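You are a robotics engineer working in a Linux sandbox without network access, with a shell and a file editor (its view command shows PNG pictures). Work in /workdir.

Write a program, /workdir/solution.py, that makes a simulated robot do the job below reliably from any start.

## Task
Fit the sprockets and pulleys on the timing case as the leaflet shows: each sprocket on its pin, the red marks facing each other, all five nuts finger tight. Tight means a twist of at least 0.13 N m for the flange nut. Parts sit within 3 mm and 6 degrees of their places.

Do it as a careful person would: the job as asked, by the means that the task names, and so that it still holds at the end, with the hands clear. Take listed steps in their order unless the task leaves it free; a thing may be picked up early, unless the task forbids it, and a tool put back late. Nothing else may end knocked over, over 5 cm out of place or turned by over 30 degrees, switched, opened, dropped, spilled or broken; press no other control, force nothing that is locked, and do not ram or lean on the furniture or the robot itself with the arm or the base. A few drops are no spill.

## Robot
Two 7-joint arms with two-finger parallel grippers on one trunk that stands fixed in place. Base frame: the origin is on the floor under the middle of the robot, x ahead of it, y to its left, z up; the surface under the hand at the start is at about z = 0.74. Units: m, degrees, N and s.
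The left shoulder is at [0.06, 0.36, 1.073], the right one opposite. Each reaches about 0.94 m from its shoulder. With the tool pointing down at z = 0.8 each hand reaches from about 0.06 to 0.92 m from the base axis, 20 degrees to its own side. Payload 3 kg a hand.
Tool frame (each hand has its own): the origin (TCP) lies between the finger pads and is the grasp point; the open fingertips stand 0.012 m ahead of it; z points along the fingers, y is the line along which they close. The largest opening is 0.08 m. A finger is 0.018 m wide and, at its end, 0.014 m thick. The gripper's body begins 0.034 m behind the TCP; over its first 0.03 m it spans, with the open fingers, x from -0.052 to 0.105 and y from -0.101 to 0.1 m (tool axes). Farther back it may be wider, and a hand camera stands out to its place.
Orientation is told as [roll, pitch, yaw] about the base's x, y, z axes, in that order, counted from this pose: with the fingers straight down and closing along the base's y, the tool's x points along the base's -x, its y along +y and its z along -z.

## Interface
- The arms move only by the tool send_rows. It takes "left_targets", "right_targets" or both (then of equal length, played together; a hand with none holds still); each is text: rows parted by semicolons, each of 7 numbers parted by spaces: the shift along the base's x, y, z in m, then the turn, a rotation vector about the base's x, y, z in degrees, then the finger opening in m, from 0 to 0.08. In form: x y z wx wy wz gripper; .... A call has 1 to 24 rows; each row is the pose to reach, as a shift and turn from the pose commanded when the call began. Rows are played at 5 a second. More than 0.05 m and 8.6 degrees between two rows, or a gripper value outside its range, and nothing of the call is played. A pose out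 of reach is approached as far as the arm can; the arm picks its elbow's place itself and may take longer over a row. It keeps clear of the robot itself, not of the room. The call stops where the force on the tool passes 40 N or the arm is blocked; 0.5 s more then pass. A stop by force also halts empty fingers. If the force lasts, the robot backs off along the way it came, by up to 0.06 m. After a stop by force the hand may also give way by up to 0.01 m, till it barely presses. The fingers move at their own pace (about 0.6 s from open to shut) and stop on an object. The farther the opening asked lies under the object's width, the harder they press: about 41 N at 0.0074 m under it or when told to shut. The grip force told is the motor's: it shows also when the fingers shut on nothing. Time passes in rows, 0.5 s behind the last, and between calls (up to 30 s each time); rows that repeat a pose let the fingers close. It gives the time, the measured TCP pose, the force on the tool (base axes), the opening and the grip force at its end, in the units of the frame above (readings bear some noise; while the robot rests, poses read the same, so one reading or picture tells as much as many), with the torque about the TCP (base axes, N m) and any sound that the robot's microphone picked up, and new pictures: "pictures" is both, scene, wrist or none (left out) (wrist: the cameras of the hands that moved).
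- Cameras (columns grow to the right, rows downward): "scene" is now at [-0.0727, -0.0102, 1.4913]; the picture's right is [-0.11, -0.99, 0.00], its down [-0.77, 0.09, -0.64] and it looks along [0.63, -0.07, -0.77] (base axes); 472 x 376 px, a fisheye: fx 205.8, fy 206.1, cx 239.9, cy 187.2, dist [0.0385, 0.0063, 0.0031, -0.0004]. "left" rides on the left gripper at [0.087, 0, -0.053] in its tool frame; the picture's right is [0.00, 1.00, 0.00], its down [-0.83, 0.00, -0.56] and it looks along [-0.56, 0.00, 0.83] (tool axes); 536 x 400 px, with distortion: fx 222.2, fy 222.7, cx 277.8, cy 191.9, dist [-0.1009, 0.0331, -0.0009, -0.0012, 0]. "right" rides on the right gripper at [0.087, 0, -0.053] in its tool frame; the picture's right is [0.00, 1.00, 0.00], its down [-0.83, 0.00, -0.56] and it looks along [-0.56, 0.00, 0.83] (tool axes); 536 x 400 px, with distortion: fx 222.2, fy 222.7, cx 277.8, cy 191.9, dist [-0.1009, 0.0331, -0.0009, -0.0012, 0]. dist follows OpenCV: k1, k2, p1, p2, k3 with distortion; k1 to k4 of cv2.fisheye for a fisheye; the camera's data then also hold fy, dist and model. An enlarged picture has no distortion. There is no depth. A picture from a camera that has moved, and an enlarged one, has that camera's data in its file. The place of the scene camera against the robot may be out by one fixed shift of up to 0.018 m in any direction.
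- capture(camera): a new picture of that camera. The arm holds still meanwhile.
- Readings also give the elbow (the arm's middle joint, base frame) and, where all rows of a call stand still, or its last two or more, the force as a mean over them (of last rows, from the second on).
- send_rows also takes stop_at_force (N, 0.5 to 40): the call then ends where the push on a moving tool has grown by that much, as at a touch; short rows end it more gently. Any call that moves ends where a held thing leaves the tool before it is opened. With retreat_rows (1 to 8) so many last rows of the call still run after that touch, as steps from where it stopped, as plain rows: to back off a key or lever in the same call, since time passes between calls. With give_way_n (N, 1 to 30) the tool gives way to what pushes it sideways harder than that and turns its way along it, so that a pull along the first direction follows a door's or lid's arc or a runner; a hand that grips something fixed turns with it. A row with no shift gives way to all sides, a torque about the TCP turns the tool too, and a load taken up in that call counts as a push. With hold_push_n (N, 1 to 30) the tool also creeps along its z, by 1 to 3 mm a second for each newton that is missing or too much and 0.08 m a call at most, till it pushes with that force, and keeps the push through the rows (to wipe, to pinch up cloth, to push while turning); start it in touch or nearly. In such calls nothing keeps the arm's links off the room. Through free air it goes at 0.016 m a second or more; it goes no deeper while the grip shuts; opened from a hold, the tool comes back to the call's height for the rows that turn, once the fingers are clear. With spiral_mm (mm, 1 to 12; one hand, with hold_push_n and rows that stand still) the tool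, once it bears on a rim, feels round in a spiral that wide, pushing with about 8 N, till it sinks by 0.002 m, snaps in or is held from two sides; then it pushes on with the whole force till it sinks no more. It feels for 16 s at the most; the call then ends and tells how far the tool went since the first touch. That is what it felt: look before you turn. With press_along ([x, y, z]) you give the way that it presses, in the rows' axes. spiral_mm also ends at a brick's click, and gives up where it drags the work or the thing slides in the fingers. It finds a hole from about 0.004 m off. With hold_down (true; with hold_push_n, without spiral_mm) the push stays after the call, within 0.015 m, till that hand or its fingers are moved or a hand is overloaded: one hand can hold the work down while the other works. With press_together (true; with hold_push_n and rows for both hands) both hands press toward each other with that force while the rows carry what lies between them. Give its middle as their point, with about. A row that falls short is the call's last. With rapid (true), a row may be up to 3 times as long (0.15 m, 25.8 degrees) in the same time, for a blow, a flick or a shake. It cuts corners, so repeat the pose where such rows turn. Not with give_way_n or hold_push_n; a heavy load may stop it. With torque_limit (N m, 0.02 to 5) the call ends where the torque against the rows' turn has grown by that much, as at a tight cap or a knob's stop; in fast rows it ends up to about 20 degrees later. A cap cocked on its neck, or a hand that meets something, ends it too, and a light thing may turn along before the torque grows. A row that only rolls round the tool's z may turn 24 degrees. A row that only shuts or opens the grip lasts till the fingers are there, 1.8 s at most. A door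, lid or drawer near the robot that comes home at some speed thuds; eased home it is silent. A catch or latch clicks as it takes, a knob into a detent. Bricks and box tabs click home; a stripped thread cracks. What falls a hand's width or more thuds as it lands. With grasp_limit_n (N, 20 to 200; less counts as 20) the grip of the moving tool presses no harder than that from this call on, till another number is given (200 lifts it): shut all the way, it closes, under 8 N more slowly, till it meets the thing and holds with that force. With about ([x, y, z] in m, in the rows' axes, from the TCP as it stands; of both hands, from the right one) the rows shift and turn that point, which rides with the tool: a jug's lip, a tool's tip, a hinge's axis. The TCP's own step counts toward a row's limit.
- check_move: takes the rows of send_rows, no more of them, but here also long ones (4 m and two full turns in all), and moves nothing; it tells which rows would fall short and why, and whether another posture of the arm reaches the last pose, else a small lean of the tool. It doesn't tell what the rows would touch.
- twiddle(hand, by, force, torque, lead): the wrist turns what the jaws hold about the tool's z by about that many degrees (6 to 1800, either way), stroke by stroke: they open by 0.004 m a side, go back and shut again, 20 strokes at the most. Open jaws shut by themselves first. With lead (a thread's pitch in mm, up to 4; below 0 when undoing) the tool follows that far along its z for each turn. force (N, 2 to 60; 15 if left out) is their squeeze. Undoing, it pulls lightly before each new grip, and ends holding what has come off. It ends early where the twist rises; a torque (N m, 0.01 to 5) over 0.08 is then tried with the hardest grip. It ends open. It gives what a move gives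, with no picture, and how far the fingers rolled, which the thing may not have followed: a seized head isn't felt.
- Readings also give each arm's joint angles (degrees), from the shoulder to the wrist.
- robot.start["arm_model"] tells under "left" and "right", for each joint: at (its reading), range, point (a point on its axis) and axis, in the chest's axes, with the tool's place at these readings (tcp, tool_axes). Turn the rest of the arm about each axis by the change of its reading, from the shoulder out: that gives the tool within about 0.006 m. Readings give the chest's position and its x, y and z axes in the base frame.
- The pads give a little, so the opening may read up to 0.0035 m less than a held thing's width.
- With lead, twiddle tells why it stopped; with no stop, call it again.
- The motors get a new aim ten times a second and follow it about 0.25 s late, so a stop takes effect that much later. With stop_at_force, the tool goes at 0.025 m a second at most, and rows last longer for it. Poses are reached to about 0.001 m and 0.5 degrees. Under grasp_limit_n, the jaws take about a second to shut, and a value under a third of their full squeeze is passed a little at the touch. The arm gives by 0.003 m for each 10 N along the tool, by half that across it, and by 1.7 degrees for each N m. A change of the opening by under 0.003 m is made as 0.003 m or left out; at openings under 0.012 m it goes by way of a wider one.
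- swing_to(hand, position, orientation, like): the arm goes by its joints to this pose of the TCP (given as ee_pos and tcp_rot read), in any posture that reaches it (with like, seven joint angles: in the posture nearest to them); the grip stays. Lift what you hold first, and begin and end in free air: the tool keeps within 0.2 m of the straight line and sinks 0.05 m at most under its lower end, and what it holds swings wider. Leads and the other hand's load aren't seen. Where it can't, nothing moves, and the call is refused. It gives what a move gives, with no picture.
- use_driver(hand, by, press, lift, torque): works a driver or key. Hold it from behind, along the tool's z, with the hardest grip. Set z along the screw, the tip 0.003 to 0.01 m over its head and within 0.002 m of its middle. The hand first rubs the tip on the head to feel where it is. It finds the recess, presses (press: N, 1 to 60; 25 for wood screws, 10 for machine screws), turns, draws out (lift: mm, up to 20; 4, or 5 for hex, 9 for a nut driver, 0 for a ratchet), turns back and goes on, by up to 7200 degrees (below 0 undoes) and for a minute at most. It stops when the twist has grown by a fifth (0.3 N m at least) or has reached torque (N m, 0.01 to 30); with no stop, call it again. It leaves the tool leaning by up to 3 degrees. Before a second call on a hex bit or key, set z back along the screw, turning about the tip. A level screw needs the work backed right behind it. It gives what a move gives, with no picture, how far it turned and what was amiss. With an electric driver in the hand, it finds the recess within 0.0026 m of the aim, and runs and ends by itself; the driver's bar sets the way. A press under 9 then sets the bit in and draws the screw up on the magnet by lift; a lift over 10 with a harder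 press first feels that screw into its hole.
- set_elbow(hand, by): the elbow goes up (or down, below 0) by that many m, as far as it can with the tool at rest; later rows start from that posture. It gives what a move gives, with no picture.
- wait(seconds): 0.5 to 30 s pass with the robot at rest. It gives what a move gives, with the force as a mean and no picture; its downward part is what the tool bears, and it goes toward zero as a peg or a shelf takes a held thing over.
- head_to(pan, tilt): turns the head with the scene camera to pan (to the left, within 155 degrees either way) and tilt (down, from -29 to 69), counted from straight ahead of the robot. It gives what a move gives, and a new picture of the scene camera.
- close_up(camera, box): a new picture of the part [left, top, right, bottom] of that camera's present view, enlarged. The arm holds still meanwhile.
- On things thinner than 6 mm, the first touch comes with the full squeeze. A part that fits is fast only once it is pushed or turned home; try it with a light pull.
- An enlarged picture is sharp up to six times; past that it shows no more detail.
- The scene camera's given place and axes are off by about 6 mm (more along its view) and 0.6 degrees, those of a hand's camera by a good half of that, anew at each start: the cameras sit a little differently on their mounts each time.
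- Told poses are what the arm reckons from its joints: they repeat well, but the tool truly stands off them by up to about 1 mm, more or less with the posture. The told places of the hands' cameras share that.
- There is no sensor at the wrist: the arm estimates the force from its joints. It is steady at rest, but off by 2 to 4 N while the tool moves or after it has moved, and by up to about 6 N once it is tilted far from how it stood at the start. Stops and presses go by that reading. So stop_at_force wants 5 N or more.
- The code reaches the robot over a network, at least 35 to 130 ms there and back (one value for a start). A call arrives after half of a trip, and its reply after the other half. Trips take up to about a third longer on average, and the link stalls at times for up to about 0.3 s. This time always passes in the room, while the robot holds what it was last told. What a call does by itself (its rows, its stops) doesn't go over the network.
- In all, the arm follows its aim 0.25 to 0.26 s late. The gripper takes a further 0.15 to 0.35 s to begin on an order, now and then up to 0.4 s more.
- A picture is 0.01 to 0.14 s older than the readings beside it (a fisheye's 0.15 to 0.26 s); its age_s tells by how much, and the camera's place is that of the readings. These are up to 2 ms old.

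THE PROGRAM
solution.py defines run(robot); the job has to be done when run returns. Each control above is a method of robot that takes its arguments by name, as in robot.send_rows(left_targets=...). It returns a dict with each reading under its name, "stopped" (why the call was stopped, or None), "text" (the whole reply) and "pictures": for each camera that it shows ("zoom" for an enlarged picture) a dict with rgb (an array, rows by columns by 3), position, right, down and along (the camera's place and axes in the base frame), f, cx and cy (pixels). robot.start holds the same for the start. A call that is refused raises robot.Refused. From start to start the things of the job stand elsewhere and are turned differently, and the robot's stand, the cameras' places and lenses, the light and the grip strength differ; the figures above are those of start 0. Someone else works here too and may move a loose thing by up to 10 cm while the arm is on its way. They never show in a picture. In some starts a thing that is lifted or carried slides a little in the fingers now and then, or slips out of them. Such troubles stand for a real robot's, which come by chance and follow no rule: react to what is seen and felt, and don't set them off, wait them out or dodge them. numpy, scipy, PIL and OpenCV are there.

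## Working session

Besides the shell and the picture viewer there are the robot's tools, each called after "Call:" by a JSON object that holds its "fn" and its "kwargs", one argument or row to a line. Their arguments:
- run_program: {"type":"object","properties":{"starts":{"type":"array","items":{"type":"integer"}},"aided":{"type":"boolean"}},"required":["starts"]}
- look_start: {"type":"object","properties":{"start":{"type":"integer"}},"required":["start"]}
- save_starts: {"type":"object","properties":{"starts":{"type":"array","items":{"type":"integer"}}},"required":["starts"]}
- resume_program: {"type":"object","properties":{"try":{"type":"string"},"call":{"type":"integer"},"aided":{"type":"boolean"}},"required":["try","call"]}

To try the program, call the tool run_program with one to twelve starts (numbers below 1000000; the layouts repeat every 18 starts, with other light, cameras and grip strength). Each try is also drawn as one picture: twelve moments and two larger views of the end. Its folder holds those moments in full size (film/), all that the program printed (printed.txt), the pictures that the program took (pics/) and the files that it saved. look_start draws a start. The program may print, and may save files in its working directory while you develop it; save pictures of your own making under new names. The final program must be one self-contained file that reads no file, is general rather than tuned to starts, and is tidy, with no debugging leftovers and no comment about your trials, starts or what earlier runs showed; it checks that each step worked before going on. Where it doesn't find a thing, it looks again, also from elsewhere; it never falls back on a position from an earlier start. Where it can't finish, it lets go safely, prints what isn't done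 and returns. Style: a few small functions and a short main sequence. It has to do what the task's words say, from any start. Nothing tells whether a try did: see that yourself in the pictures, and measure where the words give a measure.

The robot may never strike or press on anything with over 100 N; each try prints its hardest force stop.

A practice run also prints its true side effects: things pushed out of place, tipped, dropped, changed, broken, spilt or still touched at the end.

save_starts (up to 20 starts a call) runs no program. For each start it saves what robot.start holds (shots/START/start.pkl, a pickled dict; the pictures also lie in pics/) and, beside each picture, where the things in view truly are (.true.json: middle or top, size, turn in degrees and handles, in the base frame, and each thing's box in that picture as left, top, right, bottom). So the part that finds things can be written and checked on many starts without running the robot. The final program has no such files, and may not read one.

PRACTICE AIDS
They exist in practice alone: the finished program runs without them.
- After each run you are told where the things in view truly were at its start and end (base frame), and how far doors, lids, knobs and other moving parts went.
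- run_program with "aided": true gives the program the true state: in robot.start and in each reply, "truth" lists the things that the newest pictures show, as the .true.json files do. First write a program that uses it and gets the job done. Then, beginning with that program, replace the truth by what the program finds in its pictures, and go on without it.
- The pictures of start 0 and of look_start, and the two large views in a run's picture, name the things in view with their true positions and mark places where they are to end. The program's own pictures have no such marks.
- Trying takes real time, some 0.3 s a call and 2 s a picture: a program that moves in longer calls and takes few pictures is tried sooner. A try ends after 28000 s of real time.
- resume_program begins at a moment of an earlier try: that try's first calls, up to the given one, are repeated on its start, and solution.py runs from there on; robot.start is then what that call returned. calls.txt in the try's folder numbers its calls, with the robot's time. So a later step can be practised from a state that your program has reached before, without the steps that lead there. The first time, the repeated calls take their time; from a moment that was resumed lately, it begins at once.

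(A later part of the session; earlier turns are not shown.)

```bash
cd /workdir; sed -n 780,1260p dev/main.py
```

```text
        return self.case[2] + np.array(ups + [PLATE] * (-15 < depth <= 0))

    def postures(self, part):
        """The ways in which a part that was sighted there may stand or lie."""
        return [Part(kind, np.r_[part.pose[:2], z, yaw, 0])
                for kind in KINDS + FALLEN if kind.name == part.kind.name for z in self.heights(kind, part.pose)
                for yaw in range(0, 180 if kind is LYING_PIN else 360 if kind is LYING_NUT else 1, 30)]

    def free_spots(self):
        """A few clear places on the table; first those that both arms reach with ease."""
        obstacles = self.obstacles()
        rated = [(min(np.hypot(*(obstacles[:, :2] - (x, y)).T).min(), depth_in(self.top, (x, y)), 110)
                  - 0.06 * abs(y) - 0.06 * abs(x - 480), x, y)
                 for x, y in product(range(390, 640, 20), range(-400, 401, 20))]
        return spread([np.array([x, y, self.case[2], 0, 0]) for _, x, y in sorted(rated, reverse=True)], 4)

    def ways_out(self, part):
        """Poses a little way from a part, first those with the most room. A lying pin goes along its axis."""
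        obstacles = self.obstacles(part)
        obstacles = obstacles[obstacles[:, 2] > self.floor(part.pose) + 2]
        turns = range(0, 360, 180 if part.kind is LYING_PIN else 45)
        goals = [chain(part.pose, (25 * np.cos(a), 25 * np.sin(a), 0, 0, 0)) for a in np.radians(turns)]
        return sorted(goals, key=lambda goal: -np.hypot(*(obstacles - goal[:3]).T[:2]).min())[:3]

    def hidden(self, part, eye, obstacles):
        """How much of a part's height the obstacles hide from eye."""
        x, y, z = eye - part.pose[:3]
        toward = frame([*part.pose[:3], np.degrees(np.arctan2(y, x)), 0])
        along, aside, up = (apply(np.linalg.inv(toward), obstacles) - (part.kind.radius, 0, 0)).T
        between = (along > 0) & (along < np.hypot(x, y)) & (abs(aside) < part.kind.radius + 3)
        return (up - along * z / np.hypot(x, y))[between].max(initial=0)

    def route(self, hand, goal):
        """Waypoints to goal that keep within the arm's reach, and go round the front of the tall things."""
        start, front = hand.pose, self.walls[:, 0].min(initial=750) - 150
        room = min(clearance(start, 80, self.walls), clearance(goal, 80, self.walls), 12) - 1

        def faults(stops):
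            poses = [pose for a, b in zip([start] + stops, stops + [goal]) for pose in steps(a, b, 25)]
            return sum((hand.slack(pose) < 0) + 5 * (clearance(pose, 80, self.walls) < room) for pose in poses)

        routes = ([], [np.r_[start[:3], goal[3:]]], [np.r_[goal[:3], start[3:]]],
                  [np.r_[min(pose[0], front), pose[1:4], 0] for pose in (start, goal)])
        return min(routes, key=faults) if faults([]) else []

    def viewpoints(self, hand, part, yaw):
        """Poses, well apart, from which a hand's camera sees a part; near that yaw if it can be."""
        obstacles, height, rated = self.obstacles(part), TRAVEL - part.pose[2], []
        for turn, tilt in product(range(-180, 181, 30), (0, -20, -35)):
            pose = chain(np.r_[part.pose[:3], yaw + turn], (height * np.tan(np.radians(tilt)), 0, height, 0, tilt))
            if hand.slack(pose) > 0 and clearance(pose, 80, self.walls) > 12:
                eye = (tool_frame(pose) @ hand.mount)[:3, 3]
                rated.append((self.hidden(part, eye, obstacles) + abs(turn) / 30 + abs(tilt) / 5, *eye[:2], *pose))
        return [row[2:] for row in spread(np.array(sorted(rated)).reshape(-1, 8)[:, 1:], 3)]


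# ------------------------------------------------------------------ choosing a grasp

# take and put are the grasps at the start and at the end; the fingers open by spare beyond the side's width.
Grip = namedtuple('Grip', 'side spare take put')
# seat is None where the part only goes to a better place on the table.
Plan = namedtuple('Plan', 'hand part grip goal seat')
TURNS = np.arange(-540, 541, 2.5)
# Stances of the hand, as (tilt, offset, aside). Where it stands aside, one finger sweeps the part to the other.
OFFSETS = (0, 4, -4, 6.5, -6.5)
AWKWARD = [*product((0,), OFFSETS), *product((-12, -22, -30, 22, 35, 46), (0,)), (-30, -4), (-36, -4)]
CRAMPED = list(product((-4, -32, -35), (4, -4), (0, 27, -27)))


def carrying_grips(kind, all_tips, stances):
    """Grips that keep the part level. A disc is let fall the last bit, to keep the hand off the table."""
    grips = []
    for side, tips, stance in product(kind.sides, all_tips, stances):
        fall = (5 if stance[0] >= -30 else 10) * (kind in DISCS)
        take, put = finger_grasp(tips, *stance), finger_grasp(tips + fall, *stance[:2])
        grips += [Grip(side, spare, take, put) for spare in (side.spare, 4)]
    return grips


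def tipping_grips(kind):
    """Grips that take a fallen part with the hand leaning one way and set it down leaning the other."""
    grips = []
    for start, end in ((-31, 53), (50, -34)) if kind is LYING_PIN else ((-31, 45), (45, -31)):
        take = finger_grasp(kind.tips[0], start, 4.5 * np.sign(start) * (kind is LYING_PIN))
        middle = apply(frame([0, 0, 0, 0, end - start]), (0, 0, kind.height / 2) - take[:3])
        put = np.r_[-middle[:2], max(kind.radius - middle[2], finger_grasp(0.5, end, 0)[2]), 0, end]
        side = Side(kind.sides[0].width, 180 * (start < 0), 360) if kind is LYING_NUT else kind.sides[0]
        grips.append(Grip(side, 7, take, put))
    return grips


def dragging_grips(kind):
    """Shut fingertips on the top of a part."""
    grasps = [finger_grasp(kind.height, 0, offset) for offset in OFFSETS]
    return [Grip(Side(0), 0, grasp, grasp) for grasp in grasps]


def merits(hand, pose, grasp, side, spare, obstacles, floor):
    """How good each of the TURNS of a grasp is for a part at pose."""
    values = np.full(len(TURNS), -np.inf)
    follows = (TURNS % 180 == 0) | (abs(pose[4]) < 6 or side.width == 0)
    for i in np.flatnonzero(((TURNS - side.turn) % side.period == 0) & follows):
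        at = holding(pose, grasp + (0, 0, 0, TURNS[i], 0))
        slack = hand.slack(at) if abs(at[3] - hand.bearing(at)) < 220 else -1
        if slack > 0 and lowest_point(at) > floor + 3:
            room = min(clearance(at, side.width + spare + 2 * aside, obstacles) for aside in {0, abs(grasp[1])})
            if room > 0.7:
                values[i] = 2 * min(room, 5) + room / 10 + min(slack, 25) / 5 - abs(at[3] - hand.bearing(at)) / 50
    return values


def best_plan(bench, hands, part, goal, seat, grips):
    """The best way to take a part with one of the grips, and to put it at goal; None if there is none."""
    kind, obstacles, best, best_merit = part.kind, bench.obstacles(part), None, -np.inf
    for hand, grip in product(hands, grips):
        take = merits(hand, part.pose, grip.take, grip.side, grip.spare, obstacles, bench.case[2])
        if take.max() == -np.inf:
            continue
        side = Side(grip.side.width, 0, 360 if seat and kind is PIN else 10)
        put = merits(hand, goal, grip.put, side, min(grip.spare + 1, 5), obstacles, bench.case[2])
        merit = take[:, None] + put - abs(goal[3] + TURNS - part.pose[3] - TURNS[:, None]) / 200
        merit += grip.spare / 2 - abs(grip.take) @ (1 / 4, 1 / 10, 0, 0, 1 / 8) + 4 * (grip.side is kind.sides[0])
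        if seat and kind in (CAM, CRANK) or grip.side.width == 0:
            merit[(TURNS - TURNS[:, None]) % 360 != 0] = -np.inf
        elif kind in FALLEN and grip.take[4] == grip.put[4]:  # lay it so that it is easy to tip up
            merit -= abs(wrap(TURNS - TURNS[:, None] - 180)) / 30
        i, j = np.unravel_index(merit.argmax(), merit.shape)
        if merit[i, j] > best_merit:
            turn, best_merit = np.array([0, 0, 0, TURNS[i], 0]), merit[i, j]
            best = Plan(hand, part, grip._replace(take=grip.take + turn, put=grip.put + turn),
                        goal + (0, 0, 0, TURNS[j] - TURNS[i], 0), seat)
    return best


def options(bench, part, seat):
    """(goal, seat, grips) for what can be done with a part, the most direct first."""
    kind = part.kind
    if kind not in FALLEN and part.pose[4] == 0:
        yield chain(bench.case, seat.pose), seat, carrying_grips(kind, kind.tips[:1], [(0, -3 * (kind is PIN))])
    spots = bench.free_spots()
    if kind in FALLEN:
        yield from ((spot, None, tipping_grips(kind)) for spot in spots + [part.pose])
    yield from ((spot, None, carrying_grips(kind, kind.tips, AWKWARD)) for spot in spots[:2])
    if bench.in_dish(part.pose):
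        yield from ((spot, None, carrying_grips(kind, [min(9.5, kind.height - 3.5)], AWKWARD)) for spot in spots[:2])
    if kind.name == NUT.name:
        yield from ((spot, None, carrying_grips(kind, kind.tips, CRAMPED)) for spot in spots[:2])
    if part.pose[2] < bench.floor(part.pose) + 13:
        yield from ((goal, None, dragging_grips(kind)) for goal in bench.ways_out(part))


def make_plan(bench, hands, part, seat):
    plans = (best_plan(bench, hands, part, *option) for option in options(bench, part, seat))
    return next((plan for plan in plans if plan), None)


# ------------------------------------------------------------------ the work

class Fitter:
    """The two hands at the bench."""

    def __init__(self, robot):
        self.robot, self.bench, self.surveys = robot, Bench(), 0
        self.hands = [Hand(robot, side) for side in ('left', 'right')]
        self.busy, self.approached = self.hands[0], None

    def travel(self, hand, goal, rest=0):
        """Rise, and go to a pose over the table."""
        if hand.pose[2] < TRAVEL - 4:
            hand.go(at_height(hand.pose, TRAVEL), stride=25)
        for stop in self.bench.route(hand, goal):
            hand.go(stop)
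        hand.go(goal, rest=rest)

    def park(self, hand):
        goal = np.array([350, hand.shoulder[1] * 1.5, OVERVIEW, 0, 0])
        try:
            if np.linalg.norm(hand.pose[:3] - goal[:3]) > 10:
                self.travel(hand, goal)
        except OutOfReach:
            hand.swing(goal)

    def use(self, hand):
        """Get the other hand out of this one's way."""
        for other in self.hands:
            if other is not hand:
                self.park(other)
        self.busy = hand
        return hand

    def overview(self):
        """Pictures of the whole table, from somewhat different places each time."""
        shift_x, shift_y = ((0, 0), (35, 50), (-60, -50))[self.surveys % 3]
        self.surveys, views = self.surveys + 1, []
        for hand in sorted(self.hands, key=lambda h: h.pose[2]):
            own, side = [], np.sign(self.use(hand).shoulder[1])
            for x, y in ((420, 145), (690, 145), (690, 445), (420, 445)):
                self.travel(hand, np.array([x + shift_x, side * y + shift_y, OVERVIEW, 0, 0]), rest=1)
                own.append(hand.look())
            maps = [view.from_above() for view in own]
            hand.table_tint = np.median(np.vstack([tint(image)[seen & (abs(MAP_Y) < 500)] for image, seen in maps]), 0)
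            views += own
        return views

    def survey(self, views=None):
        charts = [Chart(view) for view in views or self.overview()]
        self.bench.map_furniture(charts)
        self.bench.find_parts(charts)

    def calibrate(self, hand):
        """Measure, from several sides of the studs, where the case is and how the camera sits on the hand."""
        def mount(values):
            return hand.told_mount @ rigid(Rotation.from_rotvec(values[8:], degrees=True).as_matrix(), values[5:8])

        def place(values, view):
            return np.linalg.inv(view.tool @ mount(values)) @ frame(values[:5])

        views, side = [], np.sign(self.use(hand).shoulder[1])
        for x, height, turn, tilt in ((-50, 200, 0, 20), (-50, 135, 85, 0), (-70, 200, 40, -20), (-70, 135, 0, -20),
                                      (-50, 200, -45, 0), (-50, 135, -95, 0)):
            pose = chain(self.bench.case, (x, -60, height, 0, tilt))
            pose[3] = hand.bearing(pose) + side * turn
            self.travel(hand, pose, rest=3)
            views.append(hand.look())
        values, share = align(views, CASE, place, np.r_[self.bench.case, np.zeros(6)],
                              (5, 5, 2, 1, 0, 3, 3, 3, .4, .4, .4), search=(12, 12))
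        if share < 0.4:
            raise Trouble(f'the {hand.side} camera does not make out the studs')
        hand.mount, hand.case = mount(values), values[:5]

    def prepare(self):
        """Find the case, calibrate both cameras on it and find the parts."""
        for hand in self.hands:
            hand.go(at_height(hand.pose, OVERVIEW))
        while self.bench.case is None:
            if self.surveys == 3:
                raise Trouble('the timing case is not to be seen')
            views = self.overview()
            self.bench.case = find_case(views)
        self.bench.map_furniture([Chart(view) for view in views])
        for hand in self.hands[::-1]:
            self.calibrate(hand)
        self.bench.case = np.mean([hand.case for hand in self.hands], 0)
        self.survey(views)

    def locate(self, hand, part, yaw, guesses, expected, doubt, search=(0, 0)):
        """The guess that the camera bears out, made exact. If it is faint or unexpected, looks from elsewhere too."""
        views, shift = [], (0, 0, hand.case[2] - self.bench.case[2], 0, 0)
        guesses = [Part(kind, pose + shift) for kind, pose in guesses]
        for pose in self.bench.viewpoints(hand, part, yaw):
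            self.travel(self.use(hand), pose, rest=3)
            views = views[-1:] + [hand.look(part.pose[:3] + (0, 0, part.kind.height / 2), part.kind.radius + 24)]
            share, found = best_fit(views, guesses, doubt, search)
            if share < 0.55 and len(views) > 1 and any(search):
                propped_share, propped = best_fit(views, leanings(guesses), (9, 9, 4, 25, 10), search)
                if propped_share > max(share, 0.4) + 0.1 and (share < 0.4 or abs(propped.pose[4]) > 4):
                    return propped
            if share > 0.4 and len(views) > 1 or share > 0.55 and expected(found):
                return found
        return None

    def examine(self, hand, part, yaw):
        """Have a close look at a loose part, and note how it truly lies."""
        found = self.locate(hand, part, yaw, self.bench.postures(part), lambda p: p.kind not in FALLEN,
                            (9, 9, 0, 10, 0), (18, 18))
        if found is None:
            self.bench.misses.append(part)
            raise Trouble('it is not where it was seen')
        self.bench.loose = [found if other is part else other for other in self.bench.loose]
        return found

    def inspect(self, seat):
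        """The part on this seat, home or not; None if there is none."""
        if seat is not self.approached:
            return None
        hand, kind = self.busy, seat.kind
        home = Part(kind, at_height(chain(hand.case, seat.pose), self.bench.case[2] + seat.pose[2]))
        guesses = [Part(kind, home.pose + (0, 0, up, 0, 0)) for up in range(0, seat.entry - seat.pose[2] + 1, 5)]
        return self.locate(hand, home, hand.pose[3], guesses, lambda p: self.is_home(p, seat), (.7, .7, 2.5, 5, 0))

    def is_home(self, part, seat):
        error = part.pose - chain(self.busy.case, seat.pose)
        return abs(error[2]) < 5 and (part.kind not in (CAM, CRANK) or abs(wrap(error[3])) < 7)

    def choose(self, seat):
        """Look at the loose parts for this seat, the nearest first, until there is a plan for one."""
        bench, goal = self.bench, chain(self.bench.case, seat.pose)
        parts = [part for part in bench.loose if part.kind.name == seat.kind.name]
        for part in sorted(parts, key=lambda p: np.hypot(*(p.pose - goal)[:2])):
            plan = make_plan(bench, self.hands, part, seat)
            hand = plan.hand if plan else min(self.hands, key=lambda h: np.linalg.norm(h.shoulder - part.pose[:3]))
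            part = self.examine(hand, part, holding(part.pose, plan.grip.take)[3] if plan else hand.bearing(part.pose))
            plan = make_plan(bench, self.hands, part, seat)
            if plan and plan.hand is not hand:
                part = self.examine(plan.hand, part, holding(part.pose, plan.grip.take)[3])
                plan = make_plan(bench, [plan.hand], part, seat)
            if plan:
                return plan
        raise Trouble('none can be gripped where it is' if parts else 'none is to be seen')

    def reach(self, plan):
        """Bring the fingers down round the part, or onto it. Returns how much higher than planned they are."""
        hand, (kind, pose), grip = self.use(plan.hand), plan.part, plan.grip
        goal = holding(pose, grip.take)
        hand.jaws = min(80, grip.side.width + grip.spare + 2 * abs(grip.take[1]))
        self.travel(hand, at_height(goal, TRAVEL))
        hand.settle(at_height(goal, goal[2] + kind.height - min(kind.tips) + 5 + abs(pose[4]) / 4))
        hand.move(goal, stride=5, rest=2, stop_at_force=10)
        self.bench.fumbles = np.vstack([self.bench.fumbles, hand.fingertips()])
        if hand.pose[2] > goal[2] + (5 if grip.side.width else 9):
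            raise Trouble('the fingers met something on the way down')
        if hand.pose[2] > goal[2] + 0.6:
            hand.move(at_height(goal, hand.pose[2] + 0.2), rest=1)
        return hand.pose[2] - goal[2]

    def pick(self, plan):
        hand, grasp = plan.hand, plan.grip.take * (1, 0, 1, 1, 1) + (0, 0, self.reach(plan), 0, 0)
        self.approached = None
        if hand.set_jaws(0) or not -4 < hand.opening - plan.grip.side.width < 2.5:
            raise Trouble('the fingers did not get hold of it')
        hand.load, self.bench.fumbles = (plan.part.kind, grasp), NOTHING
        self.bench.loose = [part for part in self.bench.loose if part is not plan.part]
        hand.go(at_height(hand.pose, TRAVEL), stride=20)

    def drag(self, plan):
        """Draw a part that the fingers can't get round out of its corner, with their tips pressed on it."""
        hand = plan.hand
        self.reach(plan)
        hand.play([hand.pose] * 8, hold_push_n=7)
        hand.move(at_height(holding(plan.goal, plan.grip.put), hand.pose[2]), stride=2, hold_push_n=7)
        hand.go(at_height(hand.pose, TRAVEL), stride=20)
        self.bench.loose = [p._replace(pose=plan.goal) if p is plan.part else p for p in self.bench.loose]
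        self.bench.fumbles = NOTHING

    def held(self, hand):
        """The grasp that the hand has of its load now."""
        kind, grasp = hand.load
        if hand.opening < 3:
            raise Trouble('it slipped out of the fingers')
        middle = apply(hand.tool @ np.linalg.inv(grasp_frame(grasp)), (0, 0, kind.height / 2))
        view, doubt = hand.look(middle, kind.radius + 14), (1, .3, .5, 3 * (kind.key is not None), 1)
        seen, share = max((align([view], kind.solids, in_hand, grasp + (0, 0, slid, 0, 0), doubt, search=(0, 3))
                           for slid in (0, 4, 8)), key=lambda fit: fit[1] - abs(fit[0] - grasp) @ (.06, 0, .01, 0, 0))
        return np.r_[seen[:4], grasp[4]] if share > 0.3 else grasp

    def insert(self, plan):
        """Lower the load onto its seat as far as it goes, feeling round wherever it catches."""
        hand, seat = plan.hand, plan.seat
        self.approached = seat
        pose = np.r_[chain(hand.case, seat.pose)[:3], plan.goal[3:]]
        self.travel(hand, at_height(holding(pose, hand.load[1]), TRAVEL), rest=2)
        grasp = self.held(hand)
        goal = holding(pose, grasp)
        entry = goal[2] + seat.entry - seat.pose[2]
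        home = entry - 1.3 if seat.kind is NUT else goal[2] + max(0, 12 - grasp[2]) * (seat.kind is WASHER)
        hand.settle(at_height(goal, entry + 4))
        for _ in range(3):
            hand.move(at_height(goal, home - 2), stride=5, rest=1, stop_at_force=8 if seat.kind is NUT else 14)
            caught = hand.pose[2]
            if caught < home + 1.7 and seat.kind is not NUT:
                break
            hand.play([hand.pose] * 2, hold_push_n=8, spiral_mm=3)
            goal[:2] = hand.pose[:2]
            if seat.kind is NUT or hand.pose[2] > caught - 1.5:
                break
        if hand.pose[2] > max(entry - 3.5, home + 3.5):
            raise Trouble('it does not go on')

    def resists(self, hand):
        """Whether the nut stays put when the shut jaws turn on, so that its flats force them apart."""
        step, narrowest = np.array([0, 0, 0, -5, 0]), np.inf
        if hand.slack(hand.pose + 16 * step) < 0:
            hand.go(hand.pose - 16 * step)
        hand.set_jaws(0)
        for _ in range(16):
            hand.move(hand.pose + step, rest=1)
            narrowest = min(narrowest, hand.opening)
            if 15 < narrowest < min(17.6, hand.opening - 0.9):
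                return True
        return False

    def tighten(self, hand):
        hand.load = None
        for _ in range(5):
            hand.twiddle()
            if self.resists(hand):
                return
        raise Trouble('it does not come tight')

    def release(self, hand):
        hand.load = None
        hand.move(at_height(hand.pose, hand.pose[2] + 0.4), rest=1)
        hand.set_jaws(min(80, hand.opening + 7))
        hand.go(at_height(hand.pose, max(hand.pose[2], TRAVEL)), stride=20)

    def set_down(self, hand, spot, grasp):
        """Put the hand's load on the table."""
        kind, goal = hand.load[0], holding(spot, grasp)
        self.travel(hand, at_height(goal, TRAVEL))
        hand.go(at_height(goal, goal[2] + 14), stride=25)
        hand.move(at_height(goal, goal[2] - 3), stride=2, rest=1, stop_at_force=6)
        self.release(hand)
        self.bench.loose.append(Part(kind, spot))

    def let_go(self):
        """Empty the hand, putting what it still holds on a free spot."""
        hand = self.busy
        with suppress(Trouble, self.robot.Refused):
            if hand.load and hand.opening > 3:
                spot, grasp = self.bench.free_spots()[0], hand.load[1]
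                self.set_down(hand, spot + (0, 0, 0, hand.bearing(spot) - grasp[3], 0), grasp)
        with suppress(Trouble, self.robot.Refused):
            self.release(hand)
            self.park(hand)

    def fetch(self, seat, started):
        """Take up a part for this seat. One that is badly placed is first moved, or stood up."""
        for _ in range(6):
            plan = make_plan(self.bench, [self.busy], started, seat) if started else self.choose(seat)
            if plan is None:
                break
            if plan.grip.side.width == 0:
                self.drag(plan)
                continue
            self.pick(plan)
            if plan.seat:
                return plan
            self.set_down(plan.hand, plan.goal, plan.grip.put)
            started = None
        raise Trouble('no good grip of it is to be had')

    def attempt(self, seat, started):
        """Put a part on this seat. started is the one that is on it already without being home, if any."""
        if started and seat.kind is NUT:
            plan = make_plan(self.bench, [self.busy], started, seat)
            if plan is None or plan.seat is None:
                raise Trouble('the fingers do not get round it')
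            self.reach(plan)
        else:
            plan = self.fetch(seat, started)
            self.insert(plan)
        if seat.kind is NUT:
            self.tighten(plan.hand)
        self.release(plan.hand)

    def fit(self, seat):
        """Work on a seat until the camera shows its part home; after trouble, go on from how things stand."""
        started, completed = None, False
        for count in range(9):
            try:
                if count:
                    started = self.inspect(seat)
                    if started and completed and self.is_home(started, seat):
                        self.bench.fitted.append(seat)
                        return
                    if started is None:
                        self.survey()
                completed = False
                self.attempt(seat, started)
                completed = True
            except (Trouble, self.robot.Refused) as trouble:
                print(f'{seat.kind.name} at the {seat.where} stud: {trouble}')
                self.let_go()
        raise Trouble('too many attempts')


def run(robot):
    fitter = Fitter(robot)
    try:
        fitter.prepare()
        for seat in SEATS:
            fitter.fit(seat)
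    except (Trouble, robot.Refused) as trouble:
        fitter.let_go()
        missing = [f'{seat.kind.name} ({seat.where})' for seat in SEATS if seat not in fitter.bench.fitted]
        print(f'Stopped: {trouble}. Not fitted: {", ".join(missing)}.')
    for hand in fitter.hands:
        with suppress(Trouble, robot.Refused):
            fitter.park(hand)
```

```bash
cd /workdir; cat dev/hooks.py; cat dev/build.sh; for s in 112 113 137 114; do echo "== $s"; cat runs/031_start$s/printed.txt; ls runs/031_start$s/pics | wc -l; wc -l runs/031_start$s/calls.txt; done
```

```text
# ================= development hooks
import pickle as _pk, time as _tm, traceback as _tb
np.set_printoptions(precision=2, suppress=True, linewidth=220)
_LOG = open('log.txt', 'w'); _S = dict(n=0, clock=0, calls=0, t0=_tm.time())
def log(*a): print('%7.1f %5.0f c%-4d' % (_S['clock'], _tm.time() - _S['t0'], _S['calls']), *a, file=_LOG, flush=True)
class _Proxy:
    def __init__(s, r): s.__dict__['_r'] = r
    def __getattr__(s, k):
        v = getattr(s._r, k)
        if k in ('start', 'Refused'): return v
        def f(**kw):
            r = v(**kw); _S['calls'] += 1; _S['clock'] = r.get('clock', _S['clock'])
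            side = kw.get('hand') or kw.get('camera') or ('left' if 'left_targets' in kw else 'right')
            if k != 'close_up' and side + '_ee_pos' in r:
                o = {a: b for a, b in kw.items() if 'targets' not in a}
                extra = [l for l in r['text'].split('\n') if l.strip() and not l.startswith(('clock', 'left_', 'right_', 'chest', 'head pan', 'left joints', 'right joints', 'truth', 'stopped', 'stops so far'))]
                log('    ', k[:4], side[0], len(kw.get(side + '_targets', '').split(';')), np.array(r[side + '_ee_pos']) * 1e3, r[side + '_tcp_rot'], 'F', r[side + '_force'], 'T', r[side + '_torque'][2], 'g%.1f' % (r[side + '_opening'] * 1e3), o or '', ('STOP ' + r['stopped'].replace('the force on the tool changed by as much as was asked', 'touch').split('; the commanded')[0]) if r['stopped'] else '', extra or '')
            _truth(r)
            return r
        return f
_T = {}
def _truth(r):
    t = r.get('truth')
    if not t: return
    for q in (t['things'] if isinstance(t, dict) else t):
        if 'centre' not in q: continue
        key = (q["name"], tuple(q["centre"]), q.get("tilt"), q.get("yaw") if "nut" in q["name"] else 0)
        if key not in _T:
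            if _S['n'] > 8: log('      truth', q['name'], np.array(q['centre']) * 1e3, q.get('yaw'), 'tilt', q.get('tilt'))
            _T[key] = 1
_vi = View.__init__
def _view_init(s, hand, picture):
    _vi(s, hand, picture); s.n = _S['n']; _S['n'] += 1
    _pk.dump(dict(picture=picture, side=hand.side, pose=hand.pose, told=hand.told_mount, mount=hand.mount, case=hand.case, opening=hand.opening), open('v%03d.pkl' % s.n, 'wb'))
View.__init__ = _view_init
_al = align
def _draw(views, solids, place, v):
    for w in views:
        im = cv2.resize(w.image.astype('u1'), None, fx=2, fy=2, interpolation=cv2.INTER_CUBIC)
        for u in w.trace(solids, place(v, w))[1]: cv2.circle(im, (int(u[0] * 2 + 1), int(u[1] * 2 + 1)), 1, (255, 0, 255), -1)
        cv2.imwrite('o%03d.jpg' % w.n, im[::-1, ::-1, ::-1])
def align(views, solids, place, guess, doubt, search=(0, 0)):
    v, share = _al(views, solids, place, guess, doubt, search)
    if len(views) > 2 or place is in_hand:
        log('  align v%03d' % views[0].n, place.__name__, len(solids), v, 'd', (v - np.array(guess, float))[:5], 'share %.2f' % share)
        if len(views) == 1 and share > _S.get(('b', views[0].n), -1): _S['b', views[0].n] = share; _draw(views, solids, place, v)
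    return v, share
_rec = recognise; _R = []
def recognise(views, guess, doubt, search):
    if _R and _R[0][0][-1] is not views[-1]: _flush()
    r = _rec(views, guess, doubt, search); _R.append((views, guess, r)); return r
def _flush():
    if not _R: return
    views, guess, (share, (kind, pose)) = max(_R, key=lambda q: q[2][0]); by = {}
    for _, g, (sh, p) in _R: k = 'lean%d' % g.kind.lie[4] if g.pose[4] else '%d@%.0f' % (g.kind.lie[4], g.pose[2] // 5 * 5); by[k] = max(by.get(k, 0), round(float(sh), 2))
    log('  seen', ','.join('v%03d' % w.n for w in views), kind.name[:5], kind.lie[4], pose, 'd', (pose - guess.pose)[:3], 'share %.2f' % share, by)
    _draw(views, kind.solids, lambda v, w: np.linalg.inv(w.camera) @ frame(v) @ frame(kind.lie), pose); _R.clear()
def _wrap(cls, name, show):
    f = getattr(cls, name)
    def g(s, *a, **k):
        try: r = f(s, *a, **k)
        except Trouble as t: log('TROUBLE in', name, t); raise
        log(name.upper(), show(s, a, r)); return r
    setattr(cls, name, g)
_wrap(Bench, 'find_parts', lambda s, a, r: ' '.join('%s(%.0f,%.0f)' % (p.kind.name[:5], *p.pose[:2]) for p in s.loose) + ' tall ' + str([(p.min(0).round(), p.max(0).round()) for p in s.tall]))
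_wrap(Fitter, 'locate', lambda s, a, r: (_flush(), r is not None)[1])
_wrap(Fitter, 'choose', lambda s, a, r: '%s->%s lie %d %s %s %s take %s put %s goal %s direct %s' % (a[0].kind.name, a[0].where, r.part.kind.lie[4], r.part.pose, r.hand.side, (r.grip.side.width, r.grip.spare), r.grip.take, r.grip.put[[0, 2, 4]], r.goal, r.seat is not None))
_wrap(Fitter, 'attempt', lambda s, a, r: '%s->%s' % (a[0].kind.name, a[0].where))
_wrap(Fitter, 'is_home', lambda s, a, r: '%s %s' % (r, a[0].pose - chain(s.busy.case, a[1].pose)))
_wrap(Fitter, 'resists', lambda s, a, r: r)
_run = run
def run(robot):
    try: (globals().get('experiment') or _run)(_Proxy(robot))
    except SystemExit: log("GAVE UP")
    except Exception: log(_tb.format_exc()); print(_tb.format_exc()[-300:])
    log('END')
#!/bin/bash
cd /workdir/dev; cat main.py hooks.py "$@" > ../solution.py; python3 -m pyflakes main.py 2>/dev/null; python3 -m py_compile ../solution.py
== 112
belt guide at the crank stud: the right hand was stopped: stopped in row 6 (right hand): the held thing left the tool; the commanded pose is now the measured one
belt guide at the crank stud: none is to be seen
belt guide at the crank stud: none is to be seen
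belt guide at the crank stud: none is to be seen
belt guide at the crank stud: none is to be seen
belt guide at the crank stud: none is to be seen
belt guide at the crank stud: none is to be seen
belt guide at the crank stud: none is to be seen
belt guide at the crank stud: none is to be seen
Stopped: too many attempts. Not fitted: belt guide (crank), tensioner pulley (tensioner), idler pulley (idler), flange nut (far cam), flange nut (near cam), flange nut (crank), flange nut (tensioner), flange nut (idler).
268
416 runs/031_start112/calls.txt
== 113
cam sprocket at the far cam stud: the right hand was stopped: stopped in row 5 (right hand): the held thing left the tool; the commanded pose is now the measured one
crank sprocket at the crank stud: the right hand was stopped: stopped in row 4 (right hand): the held thing left the tool; the commanded pose is now the measured one
Stopped: too many attempts. Not fitted: crank sprocket (crank), belt guide (crank), tensioner pulley (tensioner), idler pulley (idler), flange nut (far cam), flange nut (near cam), flange nut (crank), flange nut (tensioner), flange nut (idler).
178
406 runs/031_start113/calls.txt
== 137
flange nut at the tensioner stud: the fingers did not get hold of it
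flange nut at the idler stud: none can be gripped where it is
flange nut at the idler stud: none can be gripped where it is
flange nut at the idler stud: none can be gripped where it is
flange nut at the idler stud: none can be gripped where it is
flange nut at the idler stud: none can be gripped where it is
flange nut at the idler stud: none can be gripped where it is
flange nut at the idler stud: none can be gripped where it is
flange nut at the idler stud: none can be gripped where it is
flange nut at the idler stud: none can be gripped where it is
Stopped: too many attempts. Not fitted: flange nut (idler).
298
715 runs/031_start137/calls.txt
== 114
flange nut at the near cam stud: the left hand does not reach
flange nut at the near cam stud: the left hand does not reach
flange nut at the near cam stud: the left hand does not reach
flange nut at the near cam stud: the left hand does not reach
flange nut at the near cam stud: the left hand does not reach
252
779 runs/031_start114/calls.txt
```

```bash
cd /workdir; ls runs/031_start112/pics | tail -30; tail -40 runs/031_start112/calls.txt | cut -c1-200; cat dev/seats.py; cat dev/surv.py
```

```text
421_zoom.json
421_zoom.png
423_zoom.json
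423_zoom.png
425_zoom.json
425_zoom.png
427_zoom.json
427_zoom.png
435_zoom.json
435_zoom.png
437_zoom.json
437_zoom.png
439_zoom.json
439_zoom.png
441_zoom.json
441_zoom.png
443_zoom.json
443_zoom.png
445_zoom.json
445_zoom.png
447_zoom.json
447_zoom.png
450_zoom.json
450_zoom.png
453_zoom.json
453_zoom.png
455_zoom.json
455_zoom.png
457_zoom.json
457_zoom.png
377 645.3 s close_up
378 647.9 s send_rows
379 648.0 s close_up
380 650.2 s send_rows
381 650.4 s close_up
382 657.3 s send_rows
383 658.5 s send_rows
384 659.4 s send_rows
385 660.6 s send_rows
386 666.1 s send_rows
387 668.2 s send_rows
388 668.4 s close_up
389 671.4 s send_rows
390 671.5 s close_up
391 674.6 s send_rows
392 674.8 s close_up
393 679.3 s send_rows
394 679.4 s close_up
395 681.8 s send_rows
396 682.0 s close_up
397 684.4 s send_rows
398 684.6 s close_up
399 686.8 s send_rows
400 687.0 s close_up
401 688.5 s send_rows
402 691.2 s send_rows
403 691.3 s close_up
404 693.6 s send_rows
405 693.7 s close_up
406 696.3 s send_rows
407 696.5 s close_up
408 698.7 s send_rows
409 698.8 s close_up
410 705.8 s send_rows
411 707.0 s send_rows
412 707.9 s send_rows
413 708.9 s send_rows
414 710.0 s send_rows
415 711.2 s send_rows
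416 712.0 s send_rows
# the program's last close look at each stud/pin hole, from a plain run
import sys,glob,json,cv2,numpy as np
def last(run,x,y,z,before=10**9):
    best=None
    for f in sorted(glob.glob('/workdir/runs/%s/pics/*zoom.json'%run)):
        c=json.load(open(f)); d=np.array([x,y,z])/1e3-c['position']; w=d@c['along']
        u,v=c['f']*(d@c['right'])/w+c['cx'],c['f']*(d@c['down'])/w+c['cy']
        if c['f']>500 and 150<w*1e3<230 and abs(u-268)<60 and abs(v-200)<60 or c['f']>500 and 110<w*1e3<=150 and abs(u-268)<60 and abs(v-200)<60: best=f
    if best is None: return np.zeros((300,402,3),'u1')
    im=cv2.resize(cv2.imread(best[:-4]+'png')[::-1,::-1],(402,300)); cv2.putText(im,run[9:]+' '+best.split('/')[-1][:3],(5,22),0,.7,(0,255,255),2); return im
rows=[]
for a in sys.argv[1:]:
    run,x,y,*what=a.split(':'); x=float(x); y=float(y)
    P=[(x+41,y,768),(x-41,y,768),(0,0,0),(0,0,0),(0,0,0)] if what else [(x+57,y,809),(x-57,y,809),(x,y-225,804),(x-66,y-117,801),(x+66,y-130,801)]
    rows.append(np.hstack([last(run,*p) for p in P]))
cv2.imwrite('/workdir/pics/t.png',np.vstack(rows))
import sys,glob,pickle,re; from main import *
import main
np.set_printoptions(precision=0,suppress=True,linewidth=220)
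class H: pass
def load(f,hands):
    d=pickle.load(open(f,'rb')); h=hands.setdefault(d['side'],H()); h.side=d['side']; h.told_mount=d['told']; h.mount=d['mount']; h.case=d['case']
    v=View(h,d['picture']); v.pose=d['pose']; v.n=int(f[-7:-4]); return v
def surveys(run):
    hands={}; V=[load(f,hands) for f in sorted(glob.glob('/workdir/runs/%s/v*.pkl'%run))]
    O=[v for v in V if v.pose[2]>1080]
    for i in range(0,len(O)-7,8):
        G=O[i:i+8]
        for own in (G[:4],G[4:]):
            maps=[v.from_above() for v in own]
            own[0].hand.table_tint=np.median(np.vstack([tint(image)[seen & (abs(MAP_Y) < 500)] for image, seen in maps]), 0)
        B=Bench(); B.case=np.mean([h.case for h in hands.values()],0)
        yield B,G
if __name__=='__main__':
    reg=main.regions; out=[]
    def regions(mask,least):
        r=reg(mask,min(least,3000))
        if least==16000: out.append([(int(cv2.contourArea(p)),int(np.ptp(p[:,1])),int(p[:,0].min())) for p in r])
        return [p for p in r if cv2.contourArea(p)>least]
    main.regions=regions
    for run in sys.argv[1:]:
        for B,G in surveys(run):
            B.map_furniture([Chart(v) for v in G]); print(run,G[0].n,G[0].pose[:2],out[-1],len(B.tall),flush=True)
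```

```bash
cd /workdir; cat runs/031_start112/pics/421_zoom.json; echo; ls runs/031_start112; ls runs/031_start113/pics | tr '\n' ' ' | sed 's/[0-9]*_zoom.json //g'; echo; grep -n close_up runs/031_start113/calls.txt | tail -25 | tr '\n' ' '
```

```text
{"position": [0.3692, 0.1957, 1.1449], "right": [0.0068, 1.0, -0.0018], "down": [0.8272, -0.0046, 0.5619], "along": [0.5619, -0.0053, -0.8272], "f": 333.8, "cx": 266.3, "cy": 311.1, "age_s": 0.036}
calls.txt
film
film.png
pics
printed.txt
solution.py
000_left.json 000_left.png 000_right.json 000_right.png 000_scene.json 000_scene.png 006_zoom.png 008_zoom.png 011_zoom.png 013_zoom.png 017_zoom.png 020_zoom.png 022_zoom.png 025_zoom.png 028_zoom.png 030_zoom.png 033_zoom.png 035_zoom.png 038_zoom.png 040_zoom.png 044_zoom.png 047_zoom.png 049_zoom.png 052_zoom.png 054_zoom.png 057_zoom.png 060_zoom.png 068_zoom.png 077_zoom.png 081_zoom.png 091_zoom.png 105_zoom.png 108_zoom.png 110_zoom.png 113_zoom.png 133_zoom.png 138_zoom.png 140_zoom.png 156_zoom.png 159_zoom.png 161_zoom.png 163_zoom.png 166_zoom.png 168_zoom.png 171_zoom.png 173_zoom.png 178_zoom.png 180_zoom.png 184_zoom.png 193_zoom.png 200_zoom.png 205_zoom.png 212_zoom.png 220_zoom.png 222_zoom.png 229_zoom.png 237_zoom.png 239_zoom.png 246_zoom.png 256_zoom.png 259_zoom.png 271_zoom.png 273_zoom.png 275_zoom.png 277_zoom.png 280_zoom.png 283_zoom.png 285_zoom.png 287_zoom.png 290_zoom.png 299_zoom.png 312_zoom.png 314_zoom.png 321_zoom.png 334_zoom.png 337_zoom.png 344_zoom.png 355_zoom.png 357_zoom.png 364_zoom.png 376_zoom.png 378_zoom.png 387_zoom.png 398_zoom.png 400_zoom.png 407_zoom.png 416_zoom.png 418_zoom.png 427_zoom.png 438_zoom.png 440_zoom.png 447_zoom.png 
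244:244 490.0 s close_up 246:246 492.3 s close_up 249:249 505.5 s close_up 257:257 518.9 s close_up 269:269 545.1 s close_up 271:271 550.6 s close_up 278:278 564.0 s close_up 290:290 596.8 s close_up 292:292 602.1 s close_up 299:299 617.6 s close_up 309:309 635.6 s close_up 311:311 641.2 s close_up 318:318 654.7 s close_up 329:329 676.1 s close_up 331:331 681.7 s close_up 340:340 701.9 s close_up 350:350 722.3 s close_up 352:352 726.3 s close_up 359:359 740.3 s close_up 367:367 751.5 s close_up 369:369 756.8 s close_up 378:378 774.9 s close_up 388:388 793.6 s close_up 390:390 799.1 s close_up 397:397 814.0 s close_up 
```

```bash
cd /workdir; cat > dev/pm.py <<'E'
# montage of a plain run's pictures: pm.py cols width RUNDIR n n n ...
import sys,cv2,numpy as np
cols,w=int(sys.argv[1]),int(sys.argv[2]); ims=[]; run=None
for a in sys.argv[3:]:
    if 'start' in a: run=a; continue
    im=cv2.imread('/workdir/runs/%s/pics/%03d_zoom.png'%(run,int(a)))[::-1,::-1]
    im=cv2.resize(im,(w,int(w*400/536)),interpolation=cv2.INTER_AREA); cv2.putText(im,a,(5,22),0,.7,(0,255,255),2); ims.append(im)
while len(ims)%cols: ims.append(ims[0]*0)
cv2.imwrite('/workdir/pics/t.png',np.vstack([np.hstack(ims[i:i+cols]) for i in range(0,len(ims),cols)]))
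E
python3 dev/pm.py 4 400 031_start113 290 299 312 314 321 334 337 344 355 357 364 376 378 387 398 400
```

```text
(no output)
```

View /workdir/pics/t.png

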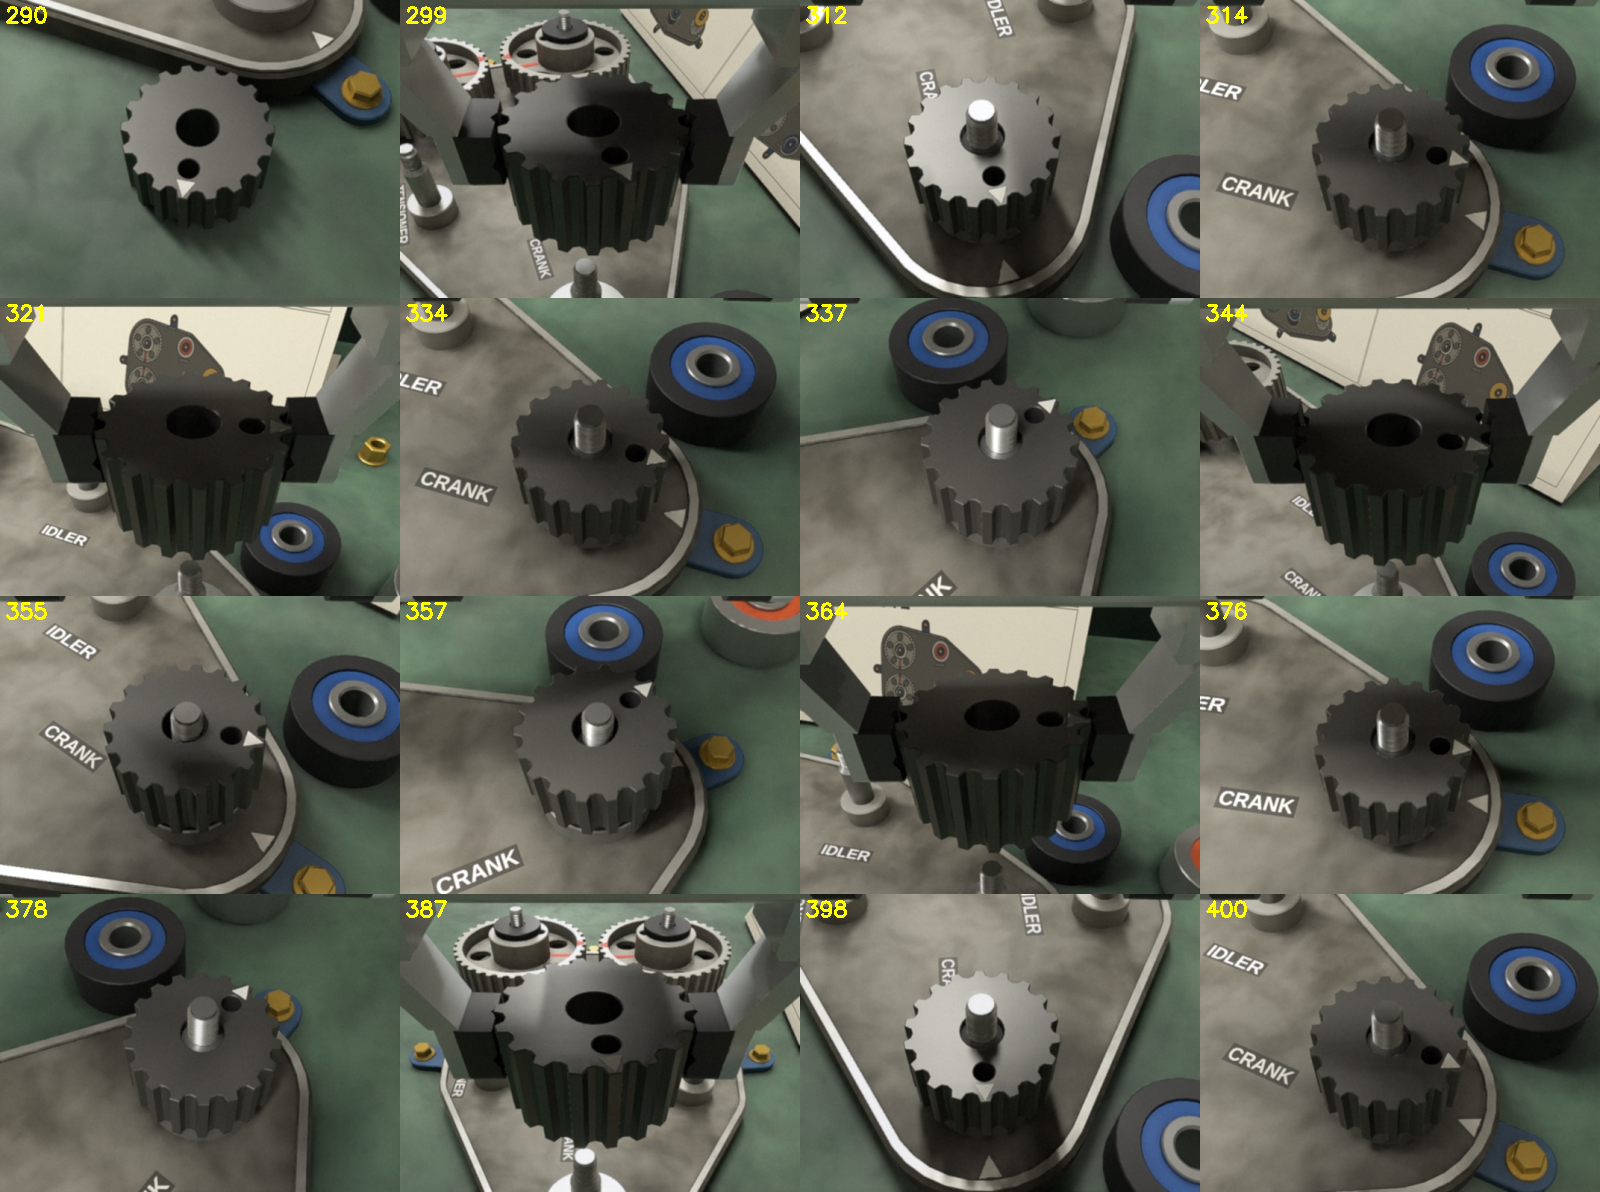

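Call:
{"fn": "save_starts", "kwargs": {
  "starts": [112,113,114,137,128,132,110,101]
}}

```text
shots/112: start.pkl, pics/000_scene.true.json, pics/000_right.true.json, pics/000_left.true.json
shots/113: start.pkl, pics/000_scene.true.json, pics/000_right.true.json, pics/000_left.true.json
shots/114: start.pkl, pics/000_scene.true.json, pics/000_right.true.json, pics/000_left.true.json
shots/137: start.pkl, pics/000_scene.true.json, pics/000_right.true.json, pics/000_left.true.json
shots/128: start.pkl, pics/000_scene.true.json, pics/000_right.true.json, pics/000_left.true.json
shots/132: start.pkl, pics/000_scene.true.json, pics/000_right.true.json, pics/000_left.true.json
shots/110: start.pkl, pics/000_scene.true.json, pics/000_right.true.json, pics/000_left.true.json
shots/101: start.pkl, pics/000_scene.true.json, pics/000_right.true.json, pics/000_left.true.json
```

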